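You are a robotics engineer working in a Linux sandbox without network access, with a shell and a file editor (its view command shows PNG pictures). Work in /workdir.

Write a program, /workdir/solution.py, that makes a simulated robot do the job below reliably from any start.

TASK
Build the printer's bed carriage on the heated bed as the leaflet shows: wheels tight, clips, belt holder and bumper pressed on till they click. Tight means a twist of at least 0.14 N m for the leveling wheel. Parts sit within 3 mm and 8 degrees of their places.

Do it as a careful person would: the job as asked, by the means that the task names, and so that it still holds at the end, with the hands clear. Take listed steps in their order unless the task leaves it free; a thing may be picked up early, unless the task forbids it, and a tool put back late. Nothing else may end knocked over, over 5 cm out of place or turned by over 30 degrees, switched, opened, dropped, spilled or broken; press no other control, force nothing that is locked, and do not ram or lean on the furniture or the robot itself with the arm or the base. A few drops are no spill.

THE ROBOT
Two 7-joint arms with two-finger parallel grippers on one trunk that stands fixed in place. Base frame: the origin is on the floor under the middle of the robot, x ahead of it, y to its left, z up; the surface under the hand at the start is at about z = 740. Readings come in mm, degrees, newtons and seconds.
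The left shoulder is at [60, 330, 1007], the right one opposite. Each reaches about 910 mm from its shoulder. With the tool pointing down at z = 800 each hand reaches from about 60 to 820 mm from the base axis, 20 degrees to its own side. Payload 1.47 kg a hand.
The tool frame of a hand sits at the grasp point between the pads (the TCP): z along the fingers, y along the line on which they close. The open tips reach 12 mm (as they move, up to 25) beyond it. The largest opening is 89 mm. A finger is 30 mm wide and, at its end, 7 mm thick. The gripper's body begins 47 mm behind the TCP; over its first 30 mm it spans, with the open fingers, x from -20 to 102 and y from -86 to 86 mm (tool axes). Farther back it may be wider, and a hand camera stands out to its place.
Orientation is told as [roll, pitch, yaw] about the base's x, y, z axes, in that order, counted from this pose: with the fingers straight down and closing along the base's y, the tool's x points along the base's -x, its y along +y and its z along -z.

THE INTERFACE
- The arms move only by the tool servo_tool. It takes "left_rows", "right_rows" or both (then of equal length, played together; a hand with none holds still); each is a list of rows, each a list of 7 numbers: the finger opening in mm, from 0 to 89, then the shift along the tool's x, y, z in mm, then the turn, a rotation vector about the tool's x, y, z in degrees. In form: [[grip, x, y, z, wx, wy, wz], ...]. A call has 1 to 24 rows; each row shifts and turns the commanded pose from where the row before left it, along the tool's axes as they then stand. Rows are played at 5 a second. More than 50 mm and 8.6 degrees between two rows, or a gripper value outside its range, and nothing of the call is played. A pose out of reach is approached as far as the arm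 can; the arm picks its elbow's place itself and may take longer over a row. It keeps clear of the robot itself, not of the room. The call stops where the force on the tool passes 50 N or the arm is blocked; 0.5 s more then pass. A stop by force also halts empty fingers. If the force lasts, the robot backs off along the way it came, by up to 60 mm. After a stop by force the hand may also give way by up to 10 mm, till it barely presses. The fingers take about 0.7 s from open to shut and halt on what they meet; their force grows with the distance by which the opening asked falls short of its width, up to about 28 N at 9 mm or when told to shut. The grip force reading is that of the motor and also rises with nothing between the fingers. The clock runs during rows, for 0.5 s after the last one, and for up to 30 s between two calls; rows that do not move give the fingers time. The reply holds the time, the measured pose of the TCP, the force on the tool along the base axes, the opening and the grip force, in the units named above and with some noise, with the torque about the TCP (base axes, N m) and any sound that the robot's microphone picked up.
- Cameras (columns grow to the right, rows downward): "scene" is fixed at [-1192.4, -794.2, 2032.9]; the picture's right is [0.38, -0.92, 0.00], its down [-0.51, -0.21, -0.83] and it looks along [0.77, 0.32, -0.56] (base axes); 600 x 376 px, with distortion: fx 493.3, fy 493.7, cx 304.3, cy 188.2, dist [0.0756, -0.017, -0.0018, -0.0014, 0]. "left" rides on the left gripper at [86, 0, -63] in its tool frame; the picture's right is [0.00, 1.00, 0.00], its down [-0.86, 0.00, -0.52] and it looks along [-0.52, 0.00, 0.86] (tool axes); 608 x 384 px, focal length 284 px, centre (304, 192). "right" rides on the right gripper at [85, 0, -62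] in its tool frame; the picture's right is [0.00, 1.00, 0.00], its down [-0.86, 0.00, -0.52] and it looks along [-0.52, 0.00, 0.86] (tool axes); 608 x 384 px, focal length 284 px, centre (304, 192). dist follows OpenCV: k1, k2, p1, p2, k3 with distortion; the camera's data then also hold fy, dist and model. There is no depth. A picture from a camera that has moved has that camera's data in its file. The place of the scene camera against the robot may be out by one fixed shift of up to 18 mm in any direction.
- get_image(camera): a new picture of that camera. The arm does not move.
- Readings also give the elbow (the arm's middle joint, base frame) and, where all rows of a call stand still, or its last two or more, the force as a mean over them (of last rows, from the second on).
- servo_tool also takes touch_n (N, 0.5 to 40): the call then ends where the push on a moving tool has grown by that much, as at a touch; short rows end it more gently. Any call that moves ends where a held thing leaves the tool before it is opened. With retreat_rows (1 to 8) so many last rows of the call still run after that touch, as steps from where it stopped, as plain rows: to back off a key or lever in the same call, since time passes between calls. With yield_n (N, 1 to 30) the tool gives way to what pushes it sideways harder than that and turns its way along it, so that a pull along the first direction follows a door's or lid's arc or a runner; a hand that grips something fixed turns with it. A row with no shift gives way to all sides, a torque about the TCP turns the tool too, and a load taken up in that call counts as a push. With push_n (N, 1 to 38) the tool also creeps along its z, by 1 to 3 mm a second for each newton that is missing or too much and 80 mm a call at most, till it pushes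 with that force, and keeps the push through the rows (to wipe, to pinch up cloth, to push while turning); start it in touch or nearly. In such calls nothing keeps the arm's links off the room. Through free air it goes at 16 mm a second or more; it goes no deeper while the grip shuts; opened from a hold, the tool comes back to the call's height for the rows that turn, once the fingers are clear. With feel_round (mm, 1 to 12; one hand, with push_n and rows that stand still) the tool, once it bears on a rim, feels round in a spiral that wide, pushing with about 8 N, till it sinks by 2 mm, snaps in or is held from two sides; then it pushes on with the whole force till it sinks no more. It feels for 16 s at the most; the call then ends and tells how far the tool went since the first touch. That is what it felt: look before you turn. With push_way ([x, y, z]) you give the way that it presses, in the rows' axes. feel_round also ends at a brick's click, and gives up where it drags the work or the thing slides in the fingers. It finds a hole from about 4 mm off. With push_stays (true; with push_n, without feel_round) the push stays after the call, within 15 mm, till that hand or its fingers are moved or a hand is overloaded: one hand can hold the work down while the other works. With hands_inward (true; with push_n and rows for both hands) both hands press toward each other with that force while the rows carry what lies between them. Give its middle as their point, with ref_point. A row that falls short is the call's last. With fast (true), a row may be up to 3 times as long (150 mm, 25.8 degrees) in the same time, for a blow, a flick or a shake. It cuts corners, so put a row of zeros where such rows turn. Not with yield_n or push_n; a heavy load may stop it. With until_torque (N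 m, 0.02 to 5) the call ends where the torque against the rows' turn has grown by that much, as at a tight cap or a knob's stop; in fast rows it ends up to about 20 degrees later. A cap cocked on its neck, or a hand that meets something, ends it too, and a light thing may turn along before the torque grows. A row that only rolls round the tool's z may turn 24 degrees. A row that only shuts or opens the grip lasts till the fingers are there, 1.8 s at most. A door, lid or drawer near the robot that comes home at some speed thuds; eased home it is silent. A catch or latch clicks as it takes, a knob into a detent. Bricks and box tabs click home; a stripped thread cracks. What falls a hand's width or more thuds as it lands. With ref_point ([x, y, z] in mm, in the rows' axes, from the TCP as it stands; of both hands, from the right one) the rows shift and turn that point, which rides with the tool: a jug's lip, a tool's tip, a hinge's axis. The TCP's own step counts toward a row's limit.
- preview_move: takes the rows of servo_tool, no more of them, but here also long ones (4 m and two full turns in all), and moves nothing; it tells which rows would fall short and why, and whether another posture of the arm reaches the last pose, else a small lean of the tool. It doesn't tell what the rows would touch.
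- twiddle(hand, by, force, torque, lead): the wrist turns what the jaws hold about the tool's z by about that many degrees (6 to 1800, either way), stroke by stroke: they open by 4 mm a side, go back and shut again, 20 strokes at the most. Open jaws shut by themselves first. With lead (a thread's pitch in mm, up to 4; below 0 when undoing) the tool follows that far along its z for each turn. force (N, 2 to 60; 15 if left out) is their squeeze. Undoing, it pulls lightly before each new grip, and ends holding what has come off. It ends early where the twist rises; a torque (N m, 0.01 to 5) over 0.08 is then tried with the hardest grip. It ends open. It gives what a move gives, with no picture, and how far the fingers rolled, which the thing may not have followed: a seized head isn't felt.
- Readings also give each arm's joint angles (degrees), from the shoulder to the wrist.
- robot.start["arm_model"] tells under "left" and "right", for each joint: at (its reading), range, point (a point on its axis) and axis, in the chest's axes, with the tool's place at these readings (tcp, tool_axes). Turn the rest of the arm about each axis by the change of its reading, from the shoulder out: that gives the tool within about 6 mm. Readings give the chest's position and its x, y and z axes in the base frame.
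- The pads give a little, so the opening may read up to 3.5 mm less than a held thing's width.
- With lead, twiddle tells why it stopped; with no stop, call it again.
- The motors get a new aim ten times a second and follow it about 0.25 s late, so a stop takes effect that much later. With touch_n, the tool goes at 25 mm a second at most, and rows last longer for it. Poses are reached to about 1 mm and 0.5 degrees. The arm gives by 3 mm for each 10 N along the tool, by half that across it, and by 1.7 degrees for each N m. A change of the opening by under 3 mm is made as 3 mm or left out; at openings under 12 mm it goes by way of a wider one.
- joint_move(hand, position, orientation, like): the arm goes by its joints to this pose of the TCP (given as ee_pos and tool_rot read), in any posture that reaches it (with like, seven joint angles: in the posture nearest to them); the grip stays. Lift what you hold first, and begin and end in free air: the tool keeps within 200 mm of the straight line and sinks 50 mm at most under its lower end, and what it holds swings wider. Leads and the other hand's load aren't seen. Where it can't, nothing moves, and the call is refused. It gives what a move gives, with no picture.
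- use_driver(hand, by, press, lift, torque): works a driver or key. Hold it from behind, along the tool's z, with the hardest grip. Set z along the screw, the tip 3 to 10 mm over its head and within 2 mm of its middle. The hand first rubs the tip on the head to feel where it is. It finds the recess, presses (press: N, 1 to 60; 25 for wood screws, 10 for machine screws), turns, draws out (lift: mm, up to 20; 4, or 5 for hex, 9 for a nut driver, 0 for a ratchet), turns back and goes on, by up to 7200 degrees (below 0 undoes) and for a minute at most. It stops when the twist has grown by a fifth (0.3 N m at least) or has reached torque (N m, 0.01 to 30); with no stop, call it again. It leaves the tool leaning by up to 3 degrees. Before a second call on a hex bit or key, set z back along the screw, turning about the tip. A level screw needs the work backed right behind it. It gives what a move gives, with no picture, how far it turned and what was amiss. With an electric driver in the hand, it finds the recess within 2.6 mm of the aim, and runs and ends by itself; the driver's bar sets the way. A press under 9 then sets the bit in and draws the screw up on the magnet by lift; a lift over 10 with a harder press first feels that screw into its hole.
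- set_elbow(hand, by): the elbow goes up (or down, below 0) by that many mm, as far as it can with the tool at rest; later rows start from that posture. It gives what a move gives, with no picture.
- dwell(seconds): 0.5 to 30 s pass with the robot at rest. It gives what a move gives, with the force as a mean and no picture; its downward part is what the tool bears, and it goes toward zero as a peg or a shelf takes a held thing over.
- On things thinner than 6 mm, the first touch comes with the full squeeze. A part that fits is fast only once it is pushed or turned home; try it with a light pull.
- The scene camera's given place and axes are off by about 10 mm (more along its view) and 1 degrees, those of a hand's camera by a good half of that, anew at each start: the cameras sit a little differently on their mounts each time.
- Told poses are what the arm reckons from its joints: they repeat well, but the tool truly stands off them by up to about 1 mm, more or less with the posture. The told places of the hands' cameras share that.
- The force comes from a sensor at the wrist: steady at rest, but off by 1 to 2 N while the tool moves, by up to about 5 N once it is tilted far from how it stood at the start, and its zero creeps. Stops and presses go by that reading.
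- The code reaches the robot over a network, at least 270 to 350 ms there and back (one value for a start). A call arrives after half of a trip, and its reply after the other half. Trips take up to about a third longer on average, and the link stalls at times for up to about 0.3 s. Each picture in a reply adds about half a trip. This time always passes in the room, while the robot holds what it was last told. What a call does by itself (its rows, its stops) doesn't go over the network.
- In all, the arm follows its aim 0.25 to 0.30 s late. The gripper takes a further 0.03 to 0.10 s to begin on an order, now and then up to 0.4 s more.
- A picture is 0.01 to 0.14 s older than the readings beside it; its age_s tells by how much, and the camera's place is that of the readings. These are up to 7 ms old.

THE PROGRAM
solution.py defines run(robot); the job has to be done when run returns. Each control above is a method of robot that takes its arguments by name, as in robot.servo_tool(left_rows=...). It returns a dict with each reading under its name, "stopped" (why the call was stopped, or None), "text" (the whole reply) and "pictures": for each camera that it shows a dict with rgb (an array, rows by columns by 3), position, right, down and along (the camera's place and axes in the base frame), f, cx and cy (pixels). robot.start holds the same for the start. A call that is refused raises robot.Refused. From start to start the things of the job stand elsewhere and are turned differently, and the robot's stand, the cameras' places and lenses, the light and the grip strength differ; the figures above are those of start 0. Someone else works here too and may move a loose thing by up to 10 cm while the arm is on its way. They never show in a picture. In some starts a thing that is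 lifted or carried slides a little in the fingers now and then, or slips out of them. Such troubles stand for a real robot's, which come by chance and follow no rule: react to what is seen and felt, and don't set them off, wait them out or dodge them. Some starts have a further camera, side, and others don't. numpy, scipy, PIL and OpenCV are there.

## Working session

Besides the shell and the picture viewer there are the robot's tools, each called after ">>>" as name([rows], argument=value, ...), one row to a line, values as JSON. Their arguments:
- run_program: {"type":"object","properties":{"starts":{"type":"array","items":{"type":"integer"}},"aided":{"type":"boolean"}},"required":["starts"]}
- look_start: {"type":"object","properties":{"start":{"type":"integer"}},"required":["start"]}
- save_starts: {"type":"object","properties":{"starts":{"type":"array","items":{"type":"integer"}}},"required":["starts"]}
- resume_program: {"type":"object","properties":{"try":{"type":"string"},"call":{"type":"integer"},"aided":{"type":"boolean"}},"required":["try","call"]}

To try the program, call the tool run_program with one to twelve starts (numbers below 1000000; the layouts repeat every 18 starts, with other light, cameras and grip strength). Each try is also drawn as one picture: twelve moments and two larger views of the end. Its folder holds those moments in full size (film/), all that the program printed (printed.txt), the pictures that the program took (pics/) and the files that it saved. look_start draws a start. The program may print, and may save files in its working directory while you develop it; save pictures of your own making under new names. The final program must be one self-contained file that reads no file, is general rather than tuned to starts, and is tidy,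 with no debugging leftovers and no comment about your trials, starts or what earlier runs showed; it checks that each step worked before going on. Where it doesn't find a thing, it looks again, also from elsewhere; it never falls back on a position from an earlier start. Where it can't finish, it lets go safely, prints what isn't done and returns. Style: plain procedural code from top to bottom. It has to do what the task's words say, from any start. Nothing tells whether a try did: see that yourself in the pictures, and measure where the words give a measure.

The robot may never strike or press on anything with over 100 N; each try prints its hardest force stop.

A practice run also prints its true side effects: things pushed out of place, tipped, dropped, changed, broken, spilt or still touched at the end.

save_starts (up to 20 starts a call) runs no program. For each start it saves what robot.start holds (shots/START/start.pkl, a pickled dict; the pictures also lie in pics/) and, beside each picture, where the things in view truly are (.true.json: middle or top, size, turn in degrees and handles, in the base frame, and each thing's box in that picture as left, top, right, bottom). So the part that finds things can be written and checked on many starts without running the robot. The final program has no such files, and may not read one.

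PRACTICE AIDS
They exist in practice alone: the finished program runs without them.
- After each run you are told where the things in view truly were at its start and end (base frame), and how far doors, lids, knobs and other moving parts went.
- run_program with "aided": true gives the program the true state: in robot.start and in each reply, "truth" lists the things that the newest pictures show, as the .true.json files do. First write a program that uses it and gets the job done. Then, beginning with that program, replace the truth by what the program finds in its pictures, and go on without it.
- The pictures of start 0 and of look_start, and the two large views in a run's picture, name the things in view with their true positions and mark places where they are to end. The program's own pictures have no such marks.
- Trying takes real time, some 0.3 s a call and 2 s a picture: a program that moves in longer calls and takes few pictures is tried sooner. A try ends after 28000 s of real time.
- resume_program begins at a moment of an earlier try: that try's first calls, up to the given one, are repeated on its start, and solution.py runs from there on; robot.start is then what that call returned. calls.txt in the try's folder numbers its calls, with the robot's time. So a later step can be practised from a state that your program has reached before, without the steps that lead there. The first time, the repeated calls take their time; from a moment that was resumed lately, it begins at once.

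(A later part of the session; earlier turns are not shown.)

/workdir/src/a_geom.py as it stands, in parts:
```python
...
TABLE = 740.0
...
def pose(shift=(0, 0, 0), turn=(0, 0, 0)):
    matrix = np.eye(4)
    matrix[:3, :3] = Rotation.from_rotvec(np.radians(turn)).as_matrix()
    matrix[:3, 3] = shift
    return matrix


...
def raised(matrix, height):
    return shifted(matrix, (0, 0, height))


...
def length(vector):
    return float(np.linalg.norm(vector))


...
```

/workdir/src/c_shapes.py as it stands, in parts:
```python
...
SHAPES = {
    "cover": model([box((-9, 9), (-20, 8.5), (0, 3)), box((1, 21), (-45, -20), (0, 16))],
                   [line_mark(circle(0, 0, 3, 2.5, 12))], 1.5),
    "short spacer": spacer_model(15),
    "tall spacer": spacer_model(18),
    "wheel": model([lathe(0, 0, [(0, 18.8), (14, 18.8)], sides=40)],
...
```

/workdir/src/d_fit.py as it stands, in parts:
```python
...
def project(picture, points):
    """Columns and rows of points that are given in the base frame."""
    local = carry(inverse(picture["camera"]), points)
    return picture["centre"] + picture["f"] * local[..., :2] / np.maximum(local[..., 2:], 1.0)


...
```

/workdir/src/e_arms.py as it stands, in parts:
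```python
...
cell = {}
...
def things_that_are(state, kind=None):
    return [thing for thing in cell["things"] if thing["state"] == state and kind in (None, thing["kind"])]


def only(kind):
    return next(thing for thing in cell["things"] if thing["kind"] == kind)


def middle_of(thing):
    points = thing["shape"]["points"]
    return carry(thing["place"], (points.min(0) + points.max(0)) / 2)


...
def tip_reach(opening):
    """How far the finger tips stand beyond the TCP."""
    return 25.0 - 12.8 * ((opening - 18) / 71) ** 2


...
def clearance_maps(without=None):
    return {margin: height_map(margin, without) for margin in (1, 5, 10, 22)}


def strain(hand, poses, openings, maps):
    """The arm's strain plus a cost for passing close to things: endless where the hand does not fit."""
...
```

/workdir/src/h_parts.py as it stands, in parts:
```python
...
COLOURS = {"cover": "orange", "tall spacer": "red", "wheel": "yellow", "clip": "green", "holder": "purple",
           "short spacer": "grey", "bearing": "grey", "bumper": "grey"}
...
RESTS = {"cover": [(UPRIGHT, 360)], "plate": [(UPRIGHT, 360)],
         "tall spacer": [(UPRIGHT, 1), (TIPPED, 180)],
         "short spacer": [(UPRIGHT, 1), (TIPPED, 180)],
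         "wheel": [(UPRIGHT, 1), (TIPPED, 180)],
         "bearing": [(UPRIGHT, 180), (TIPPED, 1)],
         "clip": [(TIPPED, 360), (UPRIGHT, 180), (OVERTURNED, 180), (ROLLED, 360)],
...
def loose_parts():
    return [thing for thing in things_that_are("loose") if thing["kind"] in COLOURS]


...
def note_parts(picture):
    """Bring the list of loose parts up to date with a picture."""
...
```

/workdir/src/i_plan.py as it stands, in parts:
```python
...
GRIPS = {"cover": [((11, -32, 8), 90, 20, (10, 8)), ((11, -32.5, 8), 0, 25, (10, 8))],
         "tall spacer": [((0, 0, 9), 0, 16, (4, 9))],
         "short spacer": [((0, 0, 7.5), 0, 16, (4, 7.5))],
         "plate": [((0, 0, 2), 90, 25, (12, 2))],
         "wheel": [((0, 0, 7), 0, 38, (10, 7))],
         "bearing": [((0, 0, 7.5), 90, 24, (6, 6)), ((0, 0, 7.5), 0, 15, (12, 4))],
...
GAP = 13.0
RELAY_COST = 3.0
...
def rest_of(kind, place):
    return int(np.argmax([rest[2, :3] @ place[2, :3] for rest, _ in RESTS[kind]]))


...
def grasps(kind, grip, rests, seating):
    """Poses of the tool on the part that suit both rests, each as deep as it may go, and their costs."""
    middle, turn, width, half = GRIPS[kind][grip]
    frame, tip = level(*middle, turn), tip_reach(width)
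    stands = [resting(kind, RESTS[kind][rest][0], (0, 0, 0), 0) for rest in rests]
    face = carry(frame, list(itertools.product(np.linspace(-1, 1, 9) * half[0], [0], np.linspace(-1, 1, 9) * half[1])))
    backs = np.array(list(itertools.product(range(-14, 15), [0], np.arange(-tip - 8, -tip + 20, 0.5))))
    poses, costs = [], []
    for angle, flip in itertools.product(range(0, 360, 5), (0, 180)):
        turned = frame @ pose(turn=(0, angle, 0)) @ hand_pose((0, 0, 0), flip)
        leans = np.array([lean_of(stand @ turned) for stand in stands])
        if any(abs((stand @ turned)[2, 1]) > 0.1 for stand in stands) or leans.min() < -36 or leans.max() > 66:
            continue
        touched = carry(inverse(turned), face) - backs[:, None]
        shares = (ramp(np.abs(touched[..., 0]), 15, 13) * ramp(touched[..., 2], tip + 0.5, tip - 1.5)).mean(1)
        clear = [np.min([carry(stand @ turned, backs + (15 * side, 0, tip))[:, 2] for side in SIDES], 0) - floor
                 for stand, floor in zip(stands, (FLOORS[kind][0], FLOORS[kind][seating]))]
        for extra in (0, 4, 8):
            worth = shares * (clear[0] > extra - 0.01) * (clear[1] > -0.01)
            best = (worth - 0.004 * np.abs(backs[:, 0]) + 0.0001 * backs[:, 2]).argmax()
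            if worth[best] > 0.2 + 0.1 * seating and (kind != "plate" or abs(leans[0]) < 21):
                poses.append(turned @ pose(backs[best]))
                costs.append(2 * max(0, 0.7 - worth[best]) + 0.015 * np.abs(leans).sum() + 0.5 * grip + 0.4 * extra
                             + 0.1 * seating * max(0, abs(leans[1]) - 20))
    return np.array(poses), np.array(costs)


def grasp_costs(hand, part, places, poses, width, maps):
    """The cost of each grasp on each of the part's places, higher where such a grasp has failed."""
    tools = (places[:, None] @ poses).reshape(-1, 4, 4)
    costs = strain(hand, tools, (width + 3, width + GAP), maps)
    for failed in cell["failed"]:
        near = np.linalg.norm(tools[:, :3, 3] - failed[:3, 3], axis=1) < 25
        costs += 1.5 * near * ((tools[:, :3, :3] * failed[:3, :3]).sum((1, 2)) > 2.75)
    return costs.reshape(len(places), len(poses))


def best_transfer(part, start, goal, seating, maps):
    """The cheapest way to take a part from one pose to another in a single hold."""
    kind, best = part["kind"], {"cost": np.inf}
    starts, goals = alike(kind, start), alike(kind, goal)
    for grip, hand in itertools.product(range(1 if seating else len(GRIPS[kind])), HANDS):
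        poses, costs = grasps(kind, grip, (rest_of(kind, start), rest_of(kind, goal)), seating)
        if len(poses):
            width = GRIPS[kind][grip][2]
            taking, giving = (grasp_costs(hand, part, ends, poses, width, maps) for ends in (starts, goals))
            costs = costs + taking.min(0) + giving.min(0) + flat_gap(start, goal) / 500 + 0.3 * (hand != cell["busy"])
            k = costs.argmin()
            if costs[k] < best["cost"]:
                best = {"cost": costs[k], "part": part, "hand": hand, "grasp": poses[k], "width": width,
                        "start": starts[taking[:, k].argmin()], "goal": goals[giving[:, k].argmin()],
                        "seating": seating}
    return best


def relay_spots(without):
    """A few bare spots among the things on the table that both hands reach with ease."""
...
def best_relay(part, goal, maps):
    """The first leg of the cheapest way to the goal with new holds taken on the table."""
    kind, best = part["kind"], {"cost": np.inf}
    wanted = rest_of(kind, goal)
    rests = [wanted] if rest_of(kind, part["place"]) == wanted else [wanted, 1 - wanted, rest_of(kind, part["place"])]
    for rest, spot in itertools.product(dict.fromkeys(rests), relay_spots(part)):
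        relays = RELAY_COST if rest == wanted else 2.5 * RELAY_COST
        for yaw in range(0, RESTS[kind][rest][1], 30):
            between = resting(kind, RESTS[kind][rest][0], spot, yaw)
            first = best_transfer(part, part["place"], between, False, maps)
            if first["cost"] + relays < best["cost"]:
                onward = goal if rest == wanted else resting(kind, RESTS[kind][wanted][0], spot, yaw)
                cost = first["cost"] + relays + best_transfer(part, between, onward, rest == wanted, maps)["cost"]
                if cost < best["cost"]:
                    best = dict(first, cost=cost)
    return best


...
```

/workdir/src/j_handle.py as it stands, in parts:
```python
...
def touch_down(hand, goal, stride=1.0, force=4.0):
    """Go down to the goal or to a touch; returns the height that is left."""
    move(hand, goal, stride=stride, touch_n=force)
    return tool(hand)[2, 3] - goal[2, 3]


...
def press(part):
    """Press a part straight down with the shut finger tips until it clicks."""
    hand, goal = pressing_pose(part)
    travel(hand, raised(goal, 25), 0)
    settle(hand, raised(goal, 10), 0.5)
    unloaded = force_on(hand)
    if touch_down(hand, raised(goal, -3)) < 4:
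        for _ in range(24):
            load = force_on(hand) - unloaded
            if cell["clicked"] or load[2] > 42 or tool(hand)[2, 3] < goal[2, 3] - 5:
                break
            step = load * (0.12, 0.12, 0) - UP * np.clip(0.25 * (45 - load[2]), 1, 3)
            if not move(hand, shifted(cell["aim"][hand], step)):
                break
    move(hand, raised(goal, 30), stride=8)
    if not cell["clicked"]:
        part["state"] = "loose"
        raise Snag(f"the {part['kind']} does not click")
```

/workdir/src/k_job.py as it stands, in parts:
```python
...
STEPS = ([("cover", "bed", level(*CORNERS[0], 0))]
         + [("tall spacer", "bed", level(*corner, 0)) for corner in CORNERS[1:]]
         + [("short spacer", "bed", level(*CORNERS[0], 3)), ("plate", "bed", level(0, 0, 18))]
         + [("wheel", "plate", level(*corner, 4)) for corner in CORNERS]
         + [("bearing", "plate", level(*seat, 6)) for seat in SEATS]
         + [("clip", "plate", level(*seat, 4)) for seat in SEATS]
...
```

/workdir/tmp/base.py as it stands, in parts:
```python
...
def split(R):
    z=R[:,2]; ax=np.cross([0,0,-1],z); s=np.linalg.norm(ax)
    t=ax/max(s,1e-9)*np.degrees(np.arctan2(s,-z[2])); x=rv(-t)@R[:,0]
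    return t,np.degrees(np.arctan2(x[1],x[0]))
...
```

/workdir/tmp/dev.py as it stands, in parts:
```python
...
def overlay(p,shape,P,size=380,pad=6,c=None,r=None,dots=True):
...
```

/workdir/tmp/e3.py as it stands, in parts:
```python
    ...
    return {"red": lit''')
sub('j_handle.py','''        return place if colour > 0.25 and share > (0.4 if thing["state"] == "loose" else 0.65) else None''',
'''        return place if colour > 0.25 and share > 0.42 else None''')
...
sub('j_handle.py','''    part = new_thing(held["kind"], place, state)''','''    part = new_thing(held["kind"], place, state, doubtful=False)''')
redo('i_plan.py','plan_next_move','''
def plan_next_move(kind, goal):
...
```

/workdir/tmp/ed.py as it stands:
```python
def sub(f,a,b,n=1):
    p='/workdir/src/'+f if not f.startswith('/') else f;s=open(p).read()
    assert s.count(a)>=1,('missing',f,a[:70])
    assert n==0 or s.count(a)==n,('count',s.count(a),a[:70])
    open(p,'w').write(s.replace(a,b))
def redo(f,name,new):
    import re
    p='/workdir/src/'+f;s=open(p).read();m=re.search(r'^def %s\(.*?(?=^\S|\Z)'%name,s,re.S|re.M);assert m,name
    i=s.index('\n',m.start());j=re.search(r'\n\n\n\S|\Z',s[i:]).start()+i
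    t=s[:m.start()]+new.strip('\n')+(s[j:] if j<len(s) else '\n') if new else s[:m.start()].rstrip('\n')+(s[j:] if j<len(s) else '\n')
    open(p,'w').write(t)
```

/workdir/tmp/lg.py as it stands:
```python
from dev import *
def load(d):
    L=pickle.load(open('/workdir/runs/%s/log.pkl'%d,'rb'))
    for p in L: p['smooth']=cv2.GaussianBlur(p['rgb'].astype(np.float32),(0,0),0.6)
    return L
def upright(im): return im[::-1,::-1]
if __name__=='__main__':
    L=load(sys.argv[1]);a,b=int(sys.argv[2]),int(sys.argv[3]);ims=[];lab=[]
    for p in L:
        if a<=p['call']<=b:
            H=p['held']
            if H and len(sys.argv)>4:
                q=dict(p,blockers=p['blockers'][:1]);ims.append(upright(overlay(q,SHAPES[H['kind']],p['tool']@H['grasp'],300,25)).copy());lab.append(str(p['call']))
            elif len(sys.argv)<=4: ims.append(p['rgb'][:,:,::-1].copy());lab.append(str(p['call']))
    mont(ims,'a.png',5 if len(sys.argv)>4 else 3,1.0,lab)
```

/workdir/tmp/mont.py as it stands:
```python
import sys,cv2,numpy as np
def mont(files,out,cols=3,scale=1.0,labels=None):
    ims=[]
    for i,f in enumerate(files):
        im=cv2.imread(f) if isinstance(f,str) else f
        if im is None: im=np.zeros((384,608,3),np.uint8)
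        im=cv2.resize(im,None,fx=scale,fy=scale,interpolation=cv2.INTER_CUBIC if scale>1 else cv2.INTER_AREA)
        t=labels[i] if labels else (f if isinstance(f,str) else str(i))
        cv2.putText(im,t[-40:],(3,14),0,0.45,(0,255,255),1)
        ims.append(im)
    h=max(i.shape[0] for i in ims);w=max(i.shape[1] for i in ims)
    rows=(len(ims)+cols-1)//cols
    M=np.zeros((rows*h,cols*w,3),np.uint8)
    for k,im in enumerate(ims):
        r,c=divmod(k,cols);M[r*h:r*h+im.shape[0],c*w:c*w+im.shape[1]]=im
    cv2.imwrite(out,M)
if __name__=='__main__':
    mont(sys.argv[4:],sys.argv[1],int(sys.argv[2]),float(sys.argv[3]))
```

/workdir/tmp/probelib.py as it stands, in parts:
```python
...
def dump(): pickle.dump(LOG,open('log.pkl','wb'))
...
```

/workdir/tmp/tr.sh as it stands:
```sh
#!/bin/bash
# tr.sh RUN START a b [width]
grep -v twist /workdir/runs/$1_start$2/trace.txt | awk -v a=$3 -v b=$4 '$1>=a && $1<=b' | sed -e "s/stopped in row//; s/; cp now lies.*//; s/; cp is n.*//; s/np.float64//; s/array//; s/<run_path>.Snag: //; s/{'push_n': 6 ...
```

```bash
cd /workdir && python3 - <<'E'
import sys;sys.path.insert(0,'tmp')
from ed import *
sub('j_handle.py',"if touch_down(hand, raised(goal, -3)) < 4:","if touch_down(hand, raised(goal, -3)) < 3 + 4.5:")
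E
cat tmp/w9.py tmp/dev.py; tmp/tr.sh 030 5 332 390 170; tmp/tr.sh 030 4 684 800 150 | grep -v kept
```

```text
from lg import *
import time
L=load('028_start12');cell['wood']={h:np.median([wood_colour(p) for p in L[:18] if p['hand']==h],0) for h in HANDS}
p0=L[19];cell['things']=[dict(t,shape=SHAPES[t['kind']]) for t in p0['things']]
for p in L[:18]: p['camera']=p['tool']@inverse(L[-1]['tool'] if L[-1]['hand']==p['hand'] else [q for q in L if q['hand']==p['hand']][-1]['tool'])@[q for q in L if q['hand']==p['hand']][-1]['camera']
for k in ('bearing','tall spacer','bumper'):
    t0=time.time();s,P=find_stray(k,L[2:6]+[L[10]]);print(k,s,P[:3,3]-only('bed')['place'][:3,3],time.time()-t0)
    t=min(things_that_are('loose',k),key=lambda t:flat_gap(t['place'],only('bed')['place']));forget(t)
    s,P=find_stray(k,L[2:6]+[L[10]]);print('   ',s,P[:3,3]-t['place'][:3,3],t['place'][:3,3]-only('bed')['place'][:3,3]);cell['things'].append(t)
import glob,sys,pickle
exec(''.join(open(f).read() for f in sorted(glob.glob('/workdir/src/[a-y]_*.py'))))
from mont import mont
np.set_printoptions(precision=2,suppress=True,linewidth=170)
def conv(p):
    C=np.eye(4);C[:3,:3]=np.stack([p['right'],p['down'],p['along']],1);C[:3,3]=p['position']
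    q=dict(p);q.update(camera=C,centre=np.array([303.5,191.5]),blockers=[],smooth=cv2.GaussianBlur(p['rgb'].astype(np.float32),(0,0),0.6))
    if 'tcp' in p:
        T=np.eye(4);T[:3,:3]=p['R'];T[:3,3]=p['tcp'];q['tool']=T
        w=p['w']/2;q['blockers']=[([box((-17,17),(s*(w-1),s*(w+14)),(-60,15 if w>40 else 26)) for s in (-1,1)],T)]
    return q
def overlay(p,shape,P,size=380,pad=6,c=None,r=None,dots=True):
    uv=project(p,carry(P,shape['points']));
    if c is None: c=(uv.min(0)+uv.max(0))/2;r=(uv.max(0)-uv.min(0)).max()/2+pad
    k=size/2/r;M=np.array([[-k,0,size/2+k*c[0]],[0,-k,size/2+k*c[1]]])
    im=cv2.warpAffine(p['rgb'][:,:,::-1],M,(size,size),flags=cv2.INTER_CUBIC);im=np.clip(255*(im/255.)**0.75,0,255).astype('u1')
    pts,n=visible_edges(p,shape,P)
    if dots:
      for u in project(p,carry(P,pts)):
        q=M@[*u,1];cv2.circle(im,(int(q[0]*8),int(q[1]*8)),7,(255,255,0),-1,cv2.LINE_AA,3)
    return im
def report(pics,shape,P,minn=8):
    # least-squares offset of every flat face / radius from the edge residuals
    import collections
    rows=[];keys={}
    for p,PP in zip(pics,P if isinstance(P,list) else [P]*len(pics)):
        pts,nr=visible_edges(p,shape,PP)
        if len(pts)<5: continue
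        px,rates=edge_rates(p,pts,nr,PP,PP[:3,:3]);off,st=nearest_edges(edge_profiles(p,px,nr,5),1.6)
        from scipy.spatial import cKDTree
        idx=cKDTree(shape['at']).query(pts)[1]
        for j,i in enumerate(idx):
            e={}
            for n in {tuple(shape['one'][i].round(3)),tuple(shape['other'][i].round(3))}:
                n=np.array(n);a=np.abs(n).argmax()
                k=('xyz'[a],round(pts[j][a],1)) if abs(n[a])>0.999 else ('r',)
                n=np.abs(n) if abs(n[a])>0.999 else n
                e[keys.setdefault(k,len(keys))]=rates[j,:3]@n
            rows.append((e,off[j],st[j]))
    A=np.zeros((len(rows),len(keys)))
    for i,(e,_,_) in enumerate(rows):
        for k,v in e.items(): A[i,k]=v
    b=np.array([r[1] for r in rows]);w0=np.array([r[2] for r in rows]);x=np.zeros(len(keys))
    for it in range(10):
        w=w0/(1+((b-A@x)/0.7)**2);x=np.linalg.solve(A.T@(A*w[:,None])+3*np.eye(len(x)),A.T@(w*b))
    print('   ',' '.join('%s%s:%+.2f'%(k[0],k[1] if len(k)>1 else '',x[i]) for k,i in sorted(keys.items()) if (w*(A[:,i]!=0)).sum()>minn))
 332 722 stray short spacer 0.45 [97.2 27.7 8.3] 0 TRUE spacer [ 0.4 -0.6 -1.2] y-80.0 t0
 332 722 plan left RELAY [539.7 127.8 749.7] [540. -80. 740.] lean 4/5 cost 4.4
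 334 742 measure short spacer (([ 0.3, -0.5, 0. ]), (-0.0)) TRUE spacer [ 0.1 -0.2 -1.2] y-80.0 t0
 342 753 held w 14.4
 346 760 > l [545.1 -85.1 779.3] F [ 0.5 -0.9 0.4] w 0.0 T5 7 the held thing left the tool
 347 760 SLID short spacer [-16.9 -0.8 8.4] yaw 80 tilt 1 90 w 0.0
 350 766 plan left seat [540. -80. 740.] [527.6 184.8 752. ] lean 0/-0 cost 0.7
 352 768 measure short spacer None TRUE spacer [-12. 12. 0.5] y45.0 t90
 352 768 RECOVER the short spacer is not where it was
 376 814 RECOVER no hand can take the short spacer
 378 822 RECOVER no hand can take the short spacer
 380 826 RECOVER no hand can take the short spacer
 382 830 RECOVER no hand can take the short spacer
 384 834 RECOVER no hand can take the short spacer
 386 839 RECOVER no hand can take the short spacer
 388 843 GAVE UP the short spacer could not be fitted
 684 1384 DROP bearing [-31. 21.7 84.5]
 686 1387 RECOVER dropped
 705 1421 stray bearing 0.29 [ -72.5 -169. 5. ] 0 TRUE spacer [-13.2 83.8 4.1] y86.0 t0
 705 1421 plan left RELAY [419.4 -68.9 746.4] [510. -95. 740.] lean -2/5 cost 4.5
 707 1439 measure bearing None TRUE ng rack [ -7.2 -80.2 -9.9] y-90.0 t0
 707 1439 RECOVER the bearing is not where it was
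 731 1486 stray bearing 0.35 [ -72.3 -169.9 3.5] 0 TRUE spacer [-13.5 84.8 5.6] y86.0 t0
 731 1486 plan right RELAY [419.4 -70.1 744.9] [510. -95. 740.] lean 5/0 cost 6.7
 738 1516 measure bearing None TRUE ng rack [ -7.5 -79.2 -8.4] y-90.0 t0
 738 1516 RECOVER the bearing is not where it was
 757 1551 stray bearing 0.33 [ -72.6 -169.6 3.8] 0 TRUE spacer [-13.1 84.4 5.3] y86.0 t0
 757 1551 plan left RELAY [419. -71.2 745.3] [510. -95. 740.] lean -1/0 cost 6.9
 759 1569 measure bearing None TRUE ng rack [ -7.1 -79.6 -8.7] y-90.0 t0
 759 1569 RECOVER the bearing is not where it was
 783 1617 stray bearing 0.35 [ -72.6 -169.7 3.6] 0 TRUE spacer [-13.1 84.6 5.5] y86.0 t0
 783 1617 plan left RELAY [419. -70.9 745. ] [510. -95. 740.] lean 27/25 cost 7.5
 785 1636 measure bearing None TRUE ng rack [ -7.1 -79.4 -8.5] y-90.0 t0
 785 1636 RECOVER the bearing is not where it was
```

```bash
cd /workdir/tmp && cat > w10.py <<'E'
from lg import *
def restore(run,call):
    L=load(run);S=pickle.load(open('/workdir/runs/%s/states.pkl'%run,'rb'));k=max(c for c in S if c<=call);cell.update(pickle.loads(S[k]))
    p=[q for q in L if q['call']<=call][-1];cell['things']=[dict(t,shape=SHAPES[t['kind']]) for t in p['things']];cell['held']=None
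    return L,p
if __name__=='__main__':
    L,p=restore('030_start5',376)
    for t in cell['things']:
        if 'spacer' in t['kind'] or t['kind'] in('bed','rest','rack','plate'): print(t['kind'],t['state'],t['place'][:3,3],t.get('doubtful'),t['quality'])
    ps=[q for q in L if 352<=q['call']<=376];print([q['call'] for q in ps])
    mont([q['rgb'][:,:,::-1].copy() for q in ps[:2]+ps[-2:]],'a.png',2,1.0,[str(q['call']) for q in ps[:2]+ps[-2:]])
E
python3 w10.py
```

```text
bed fixed [442.46  99.92 748.97] None 0.0
plate loose [475. 395. 764.] None 0.0
rest fixed [475. 395. 740.] None 0.0
rack fixed [ 362.5 -147.5  740. ] None 0.0
tall spacer fitted [526.58  13.79 748.99] False 0.0
tall spacer fitted [356.75  14.35 748.99] False 0.0
tall spacer fitted [357.61 185.07 748.97] False 0.0
[352, 361, 368, 370, 372, 374, 376]
```

View /workdir/tmp/a.png

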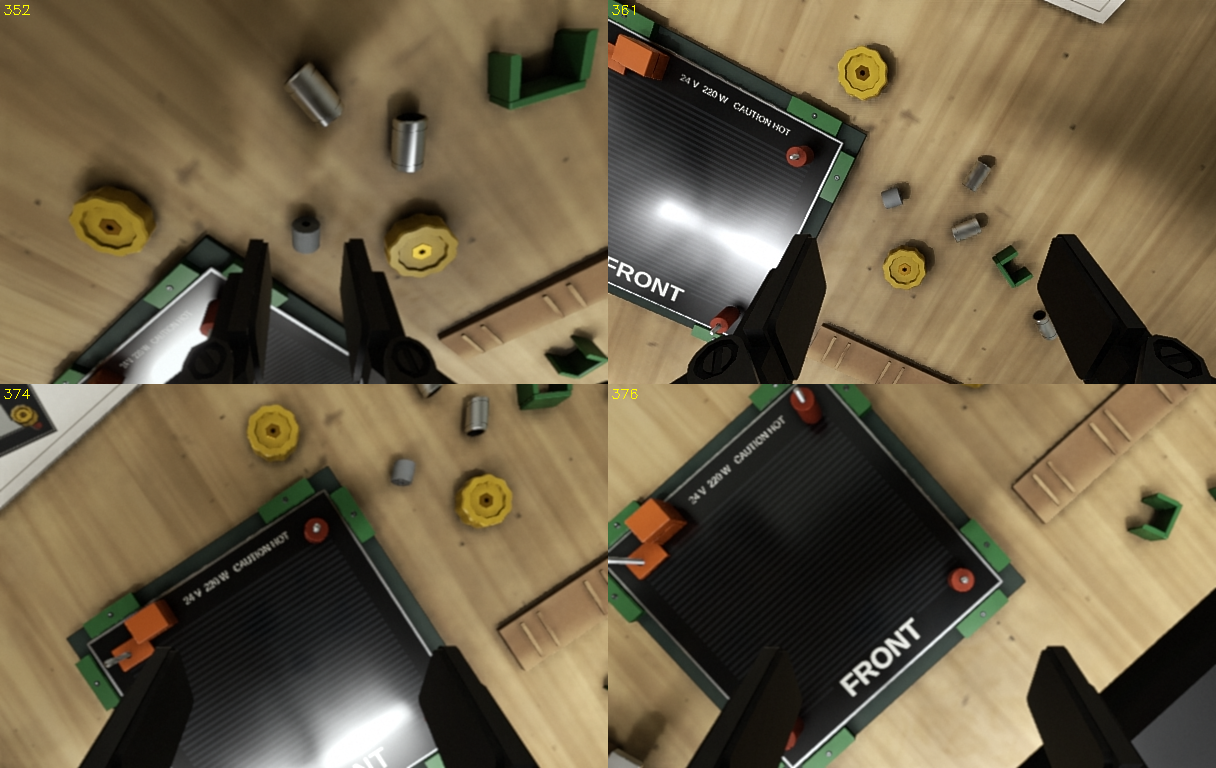

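```bash
cd /workdir/tmp && cat > w11.py <<'E'
from w10 import *
L,p=restore('030_start5',361)
n0=len(cell['things'])
for q in [q for q in L if 361<=q['call']<=376]:
    note_parts(q);print(q['call'],[(t['kind'],middle_of(t).round(),rest_of(t['kind'],t['place']),round(t['quality'],2)) for t in loose_parts() if COLOURS[t['kind']]=='grey'])
part=things_that_are('loose','short spacer')
if part:
    part=part[0];maps=clearance_maps(part);goal=only('bed')['place']@STEPS[4][2]
    print(len(grasps('short spacer',0,(1,0),False)[0]),len(grasps('short spacer',0,(1,1),False)[0]))
    print(relay_spots(part));print(best_relay(part,goal,maps)['cost'])
E
python3 w11.py
```

```text
361 [('bearing', array([ 485., -257.,  747.]), 0, 1.02), ('bearing', array([ 532., -141.,  747.]), 0, 1.1), ('bumper', array([264., 486., 749.]), 0, 0.94), ('bearing', array([ 579., -124.,  747.]), 0, np.float32(1.1)), ('bumper', array([529., -66., 749.]), 0, 0.99)]
368 [('bearing', array([ 485., -257.,  747.]), 0, 1.02), ('bearing', array([ 532., -141.,  747.]), 0, 1.1), ('bumper', array([264., 486., 749.]), 0, 0.94), ('bearing', array([ 579., -124.,  747.]), 0, np.float32(1.1)), ('bumper', array([529., -66., 749.]), 0, 0.99)]
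370 [('bearing', array([ 485., -257.,  747.]), 0, 1.02), ('bearing', array([ 532., -141.,  747.]), 0, 1.1), ('bumper', array([264., 486., 749.]), 0, 0.94), ('bearing', array([ 579., -124.,  747.]), 0, np.float32(1.1)), ('short spacer', array([529., -68., 748.]), 1, np.float32(1.02))]
372 [('bearing', array([ 485., -257.,  747.]), 0, 1.02), ('bearing', array([ 532., -141.,  747.]), 0, 1.1), ('bumper', array([264., 486., 749.]), 0, 0.94), ('bearing', array([ 579., -124.,  747.]), 0, np.float32(1.1)), ('short spacer', array([529., -68., 748.]), 1, np.float32(1.02))]
374 [('bearing', array([ 485., -257.,  747.]), 0, 1.02), ('bearing', array([ 532., -141.,  747.]), 0, 1.1), ('bumper', array([264., 486., 749.]), 0, 0.94), ('bearing', array([ 579., -124.,  747.]), 0, np.float32(1.1)), ('short spacer', array([528., -69., 748.]), 1, np.float32(1.07))]
376 [('bearing', array([ 485., -257.,  747.]), 0, 1.02), ('bearing', array([ 532., -141.,  747.]), 0, 1.1), ('bumper', array([264., 486., 749.]), 0, 0.94), ('bearing', array([ 579., -124.,  747.]), 0, np.float32(1.1)), ('short spacer', array([528., -69., 748.]), 1, np.float32(1.07))]
0 60
[array([270.,  -5., 740.]), array([ 435., -155.,  740.]), array([330., 295., 740.]), array([540., -80., 740.]), array([270.,  85., 740.]), array([ 390., -305.,  740.]), array([ 285., -275.,  740.])]
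inf
```

```bash
cd /workdir/tmp && cat > w12.py <<'E'
from dev import *
for k in COLOURS:
    w=1 if k=='clip' else 0
    for r in range(len(RESTS[k])):
        out=[]
        for r2 in range(len(RESTS[k])):
            s=''
            for g in range(len(GRIPS[k])):
                P,C=grasps(k,g,(r,r2),False);s+=' g%d:%d'%(g,len(P))+('(%.1f)'%C.min() if len(P) else '')
            out.append('->%d%s'%(r2,s))
        print(k,r,' | '.join(out))
E
python3 w12.py
```

```text
cover 0 ->0 g0:62(0.1) g1:62(0.6)
tall spacer 0 ->0 g0:118(0.0) | ->1 g0:1(2.3)
tall spacer 1 ->0 g0:1(2.3) | ->1 g0:60(0.0)
wheel 0 ->0 g0:62(0.0) | ->1 g0:6(2.0)
wheel 1 ->0 g0:15(2.0) | ->1 g0:126(0.0)
clip 0 ->0 g0:98(0.0) g1:0 | ->1 g0:7(2.1) g1:0 | ->2 g0:7(2.1) g1:0 | ->3 g0:0 g1:0
clip 1 ->0 g0:9(2.1) g1:0 | ->1 g0:126(0.0) g1:120(0.5) | ->2 g0:0 g1:0 | ->3 g0:0 g1:16(2.2)
clip 2 ->0 g0:9(2.1) g1:0 | ->1 g0:0 g1:0 | ->2 g0:126(0.0) g1:120(0.5) | ->3 g0:0 g1:16(2.2)
clip 3 ->0 g0:0 g1:0 | ->1 g0:0 g1:18(2.2) | ->2 g0:0 g1:18(2.2) | ->3 g0:0 g1:126(0.5)
holder 0 ->0 g0:106(0.0) g1:48(0.5) | ->1 g0:0 g1:0 | ->2 g0:12(1.9) g1:0 | ->3 g0:0 g1:0
holder 1 ->0 g0:0 g1:0 | ->1 g0:0 g1:116(0.5) | ->2 g0:0 g1:0 | ->3 g0:0 g1:10(2.1)
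holder 2 ->0 g0:16(1.9) g1:0 | ->1 g0:0 g1:0 | ->2 g0:126(0.0) g1:0 | ->3 g0:16(1.9) g1:0
holder 3 ->0 g0:0 g1:0 | ->1 g0:0 g1:11(2.1) | ->2 g0:12(1.9) g1:0 | ->3 g0:106(0.0) g1:126(0.5)
short spacer 0 ->0 g0:94(0.0) | ->1 g0:0
short spacer 1 ->0 g0:0 | ->1 g0:60(0.0)
bearing 0 ->0 g0:86(0.0) g1:52(0.5) | ->1 g0:0 g1:3(2.7)
bearing 1 ->0 g0:0 g1:4(2.7) | ->1 g0:0 g1:126(0.5)
bumper 0 ->0 g0:102(0.0) | ->1 g0:0 | ->2 g0:0
bumper 1 ->0 g0:0 | ->1 g0:60(0.0) | ->2 g0:1(2.2)
bumper 2 ->0 g0:0 | ->1 g0:1(2.2) | ->2 g0:120(0.0)
```

```bash
cd /workdir && cp -r src old/src_ctx5 && python3 - <<'E'
import sys;sys.path.insert(0,'tmp')
from ed import *
sub('i_plan.py','''        for extra in (0, 4, 8):
            worth = shares * (clear[0] > extra - 0.01) * (clear[1] > -0.01)
            best = (worth - 0.004 * np.abs(backs[:, 0]) + 0.0001 * backs[:, 2]).argmax()
            if worth[best] > 0.2 + 0.1 * seating and (kind != "plate" or abs(leans[0]) < 21):
                poses.append(turned @ pose(backs[best]))
                costs.append(2 * max(0, 0.7 - worth[best]) + 0.015 * np.abs(leans).sum() + 0.5 * grip + 0.4 * extra
                             + 0.1 * seating * max(0, abs(leans[1]) - 20))
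''','''        for extra, fall in itertools.product((0, 4, 8), (0, 4, 8) if rests[0] != rests[1] and not seating else [0]):
            worth = shares * (clear[0] > extra - 0.01) * (clear[1] > -fall - 0.01)
            best = (worth - 0.004 * np.abs(backs[:, 0]) + 0.0001 * backs[:, 2]).argmax()
            if worth[best] > 0.2 + 0.1 * (seating or fall > 0) and (kind != "plate" or abs(leans[0]) < 21):
                poses.append(turned @ pose(backs[best]))
                costs.append(2 * max(0, 0.7 - worth[best]) + 0.015 * np.abs(leans).sum() + 0.5 * grip + 0.4 * extra
                             + 0.3 * fall + 0.1 * seating * max(0, abs(leans[1]) - 20))
''')
sub('i_plan.py','''    """Poses of the tool on the part that suit both rests, each as deep as it may go, and their costs."""''',
'''    """Poses of the tool on the part that suit both rests, each as deep as it may go, and their costs.

    A part that is tipped onto another face may have to be let go a few mm above the table.
    """''')
redo('i_plan.py','grasp_costs','''
def above_table(tools, width):
    """The poses of the tool, raised where its finger tips would reach the table."""
    tips = tools[..., 2, 3] + tip_reach(width) * tools[..., 2, 2] - 15 * np.abs(tools[..., 2, 0])
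    lifted = tools.copy()
    lifted[..., 2, 3] += np.maximum(TABLE + 1.5 - tips, 0)
    return lifted


def grasp_costs(hand, tools, openings, maps):
    """The cost of each of these poses of the tool, higher where such a grasp has failed."""
    flat = tools.reshape(-1, 4, 4)
    costs = strain(hand, flat, openings, maps)
    for failed in cell["failed"]:
        near = np.linalg.norm(flat[:, :3, 3] - failed[:3, 3], axis=1) < 25
        costs += 1.5 * near * ((flat[:, :3, :3] * failed[:3, :3]).sum((1, 2)) > 2.75)
    return costs.reshape(tools.shape[:2])
''')
sub('i_plan.py','''            taking, giving = (grasp_costs(hand, part, ends, poses, width, maps) for ends in (starts, goals))
''','''            taking = grasp_costs(hand, starts[:, None] @ poses, (width + 3, width + part["gap"]), maps)
            giving = grasp_costs(hand, above_table(goals[:, None] @ poses, width), (width + 3, width + GAP), maps)
''')
sub('i_plan.py','''    rests = [wanted] if rest_of(kind, part["place"]) == wanted else [wanted, 1 - wanted, rest_of(kind, part["place"])]
    for rest, spot in itertools.product(dict.fromkeys(rests), relay_spots(part)):
        relays = RELAY_COST if rest == wanted else 2.5 * RELAY_COST
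        for yaw in range(0, RESTS[kind][rest][1], 30):
''','''    rests = [wanted] if rest_of(kind, part["place"]) == wanted else [wanted, *range(len(RESTS[kind]))]
    for rest, spot in itertools.product(dict.fromkeys(rests), relay_spots(part)):
        relays = RELAY_COST if rest == wanted else 2.5 * RELAY_COST
        for yaw in range(0, RESTS[kind][rest][1], 30) if relays < best["cost"] else ():
''')
E
cd tmp; cat > w13.py <<'E'
from w10 import *
import re,time
def cases():
    for s in (4,5,8,15,16):
        run='030_start%d'%s;lost=None;last=None
        for l in open('/workdir/runs/%s/trace.txt'%run):
            m=re.match(r' *(\d+) +\d+ (DROP|stray) ([a-z ]+) ([\d.]+ )?\[([^\]]*)\]',l)
            if m and m[2]=='DROP': lost=np.array(m[5].split(),float);last=None
            if m and m[2]=='stray' and last is None: last=1;yield run,int(m[1]),m[3].strip(),lost
if __name__=='__main__':
  out=[]
  for run,call,kind,lost in cases():
    L,p=restore(run,call);ps=[q for q in L if q['call']<=call][-5:]
    known=[middle_of(t) for t in cell['things'] if t['kind']==kind or (COLOURS.get(t['kind'])==COLOURS[kind])]
    T=[t for q in L if call-20<=q['call']<=call+12 for t in (q['truth'] or []) if 'centre' in t and kind.split()[-1] in t['name'] and 'rack' not in t['name'] and (not q['held']) and all(length(np.array(t['centre'])-k)>6 for k in known)]
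    T=[t for t in T if not any(length(np.array(t['centre'])-middle_of(o))<6 for o in cell['things'] if 'spacer' in o['kind'] and 'spacer' in kind)]
    b=only('bed')['place'][:3,3];c=np.array(T[0]['centre'])-b if T else None
    print(run,call,kind,lost,c,T[0].get('tilt') if T else '')
    out.append((run,call,kind,lost,c,[{k:v for k,v in q.items() if k not in('smooth',)} for q in ps],{k:v for k,v in cell.items() if k!='things'},p['things']))
  pickle.dump(out,open('strays.pkl','wb'))
E
python3 w12.py | grep -E "holder|short|bumper"; python3 w13.py
```

```text
holder 0 ->0 g0:106(0.0) g1:48(0.5) | ->1 g0:0 g1:0 | ->2 g0:34(1.9) g1:0 | ->3 g0:0 g1:0
holder 1 ->0 g0:0 g1:4(4.8) | ->1 g0:0 g1:116(0.5) | ->2 g0:0 g1:0 | ->3 g0:0 g1:33(2.1)
holder 2 ->0 g0:50(1.9) g1:0 | ->1 g0:0 g1:0 | ->2 g0:126(0.0) g1:0 | ->3 g0:50(1.9) g1:0
holder 3 ->0 g0:0 g1:0 | ->1 g0:0 g1:38(2.1) | ->2 g0:34(1.9) g1:0 | ->3 g0:106(0.0) g1:126(0.5)
short spacer 0 ->0 g0:94(0.0) | ->1 g0:4(4.0)
short spacer 1 ->0 g0:4(3.3) | ->1 g0:60(0.0)
bumper 0 ->0 g0:102(0.0) | ->1 g0:7(3.3) | ->2 g0:0
bumper 1 ->0 g0:5(3.3) | ->1 g0:60(0.0) | ->2 g0:10(2.2)
bumper 2 ->0 g0:0 | ->1 g0:13(2.2) | ->2 g0:120(0.0)
030_start4 81 cover [66.7 70.8 70.5] [52.78 63.57  8.  ] 0
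030_start4 241 tall spacer [-74.1   8.7  61.7] [-71.91  11.2    9.08] 0
030_start4 315 short spacer [ 21.4 -96.1  55.6] [ 21.29 -98.08   7.09] 0
030_start4 705 bearing [-31.   21.7  84.5] [-89.77 -68.16   7.09] 82
030_start4 1516 bumper [-93.8  57.3  84.6] [-94.77  57.84  31.09] 0
030_start4 1555 holder [-2.5 19.  88.3] [-3.77 22.84 36.09] 15
030_start5 84 cover [96.1 51.8 75.1] [90.91 67.61  8.  ] 0
030_start5 162 tall spacer [ 86.8 -84.4  68.5] [ 83.78 -85.46   9.01] 0
030_start5 237 tall spacer [ -96.3 -101.3   74.7] [ -95.61 -100.82    9.01] 0
030_start5 332 short spacer [100.5  33.7  60.9] [97.54 27.08  7.03] 0
030_start8 82 cover [-51.  -43.6  73.7] [-41.95 -23.59   8.  ] 0
030_start8 237 tall spacer [-89.7   6.9  62.9] [-73.38  -0.06   8.  ] 90
030_start8 310 short spacer [74.3 29.9 63.8] [71.89 25.72  7.01] 0
030_start8 431 wheel [83.9 83.5 76.5] [85.9  84.53 32.01] 0
030_start8 653 clip [16.2 31.2 87.3] [-28.1  -16.47  15.01] 90
030_start8 735 bumper [-88.5  35.3  77.6] None 
030_start8 874 holder [-13.3  42.5  88.6] None 
030_start15 106 cover [96.8 55.2 70.9] [102.33  22.6   10.  ] 16
030_start15 203 tall spacer [  73.4 -112.5   68.5] [ 76.22 -97.77   7.99] 90
030_start15 311 tall spacer [  7.1 -49.8  57.4] [  5.57 -51.03   9.01] 0
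030_start15 404 short spacer [-44.   25.7  54.3] [-43.94  25.52   7.02] 0
030_start15 604 wheel [-87.   85.2  66.1] [-85.83  85.42  32.05] 0
030_start15 689 bearing [ 30.5 -48.3  78.7] [ 30.17 -52.58  30.05] 35
030_start15 760 bearing [-13.3 -78.8  78.5] [-13.83 -79.58   8.05] 1
030_start15 1623 bumper [-77.5  79.4  80.2] None 
030_start15 1668 holder [-16.5  34.4  89.3] None 
030_start16 85 cover [-78.  103.1  71.9] [-67.63 120.19   9.  ] 0
030_start16 233 short spacer [81.1 92.3 71.1] [84.86 84.8  10.05] 0
```

```bash
cd /workdir/tmp && cat > w14.py <<'E'
from lg import *
C=pickle.load(open('strays.pkl','rb'))
def case(i):
    run,call,kind,lost,c,ps,st,things=C[i];cell.update(st);cell['things']=[dict(t,shape=SHAPES[t['kind']]) for t in things]
    for p in ps: p['smooth']=cv2.GaussianBlur(p['rgb'].astype(np.float32),(0,0),0.6)
    return kind,lost,c,ps
if __name__=='__main__':
    ims=[];lab=[]
    for i in map(int,sys.argv[1:]):
        kind,lost,c,ps=case(i);b=only('bed')['place'][:3,3];at=b+(c if c is not None else lost*(1,1,0)+(0,0,20))
        for p in ps:
            ims.append(overlay(p,SHAPES[kind],pose(at),240,c=project(p,at),r=40 if c is not None else 90,dots=False));lab.append('%d %s'%(i,kind))
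    mont(ims,'a.png',5,1.0,lab)
E
python3 w14.py 3 4 15 24 27
```

```text
(no output)
```

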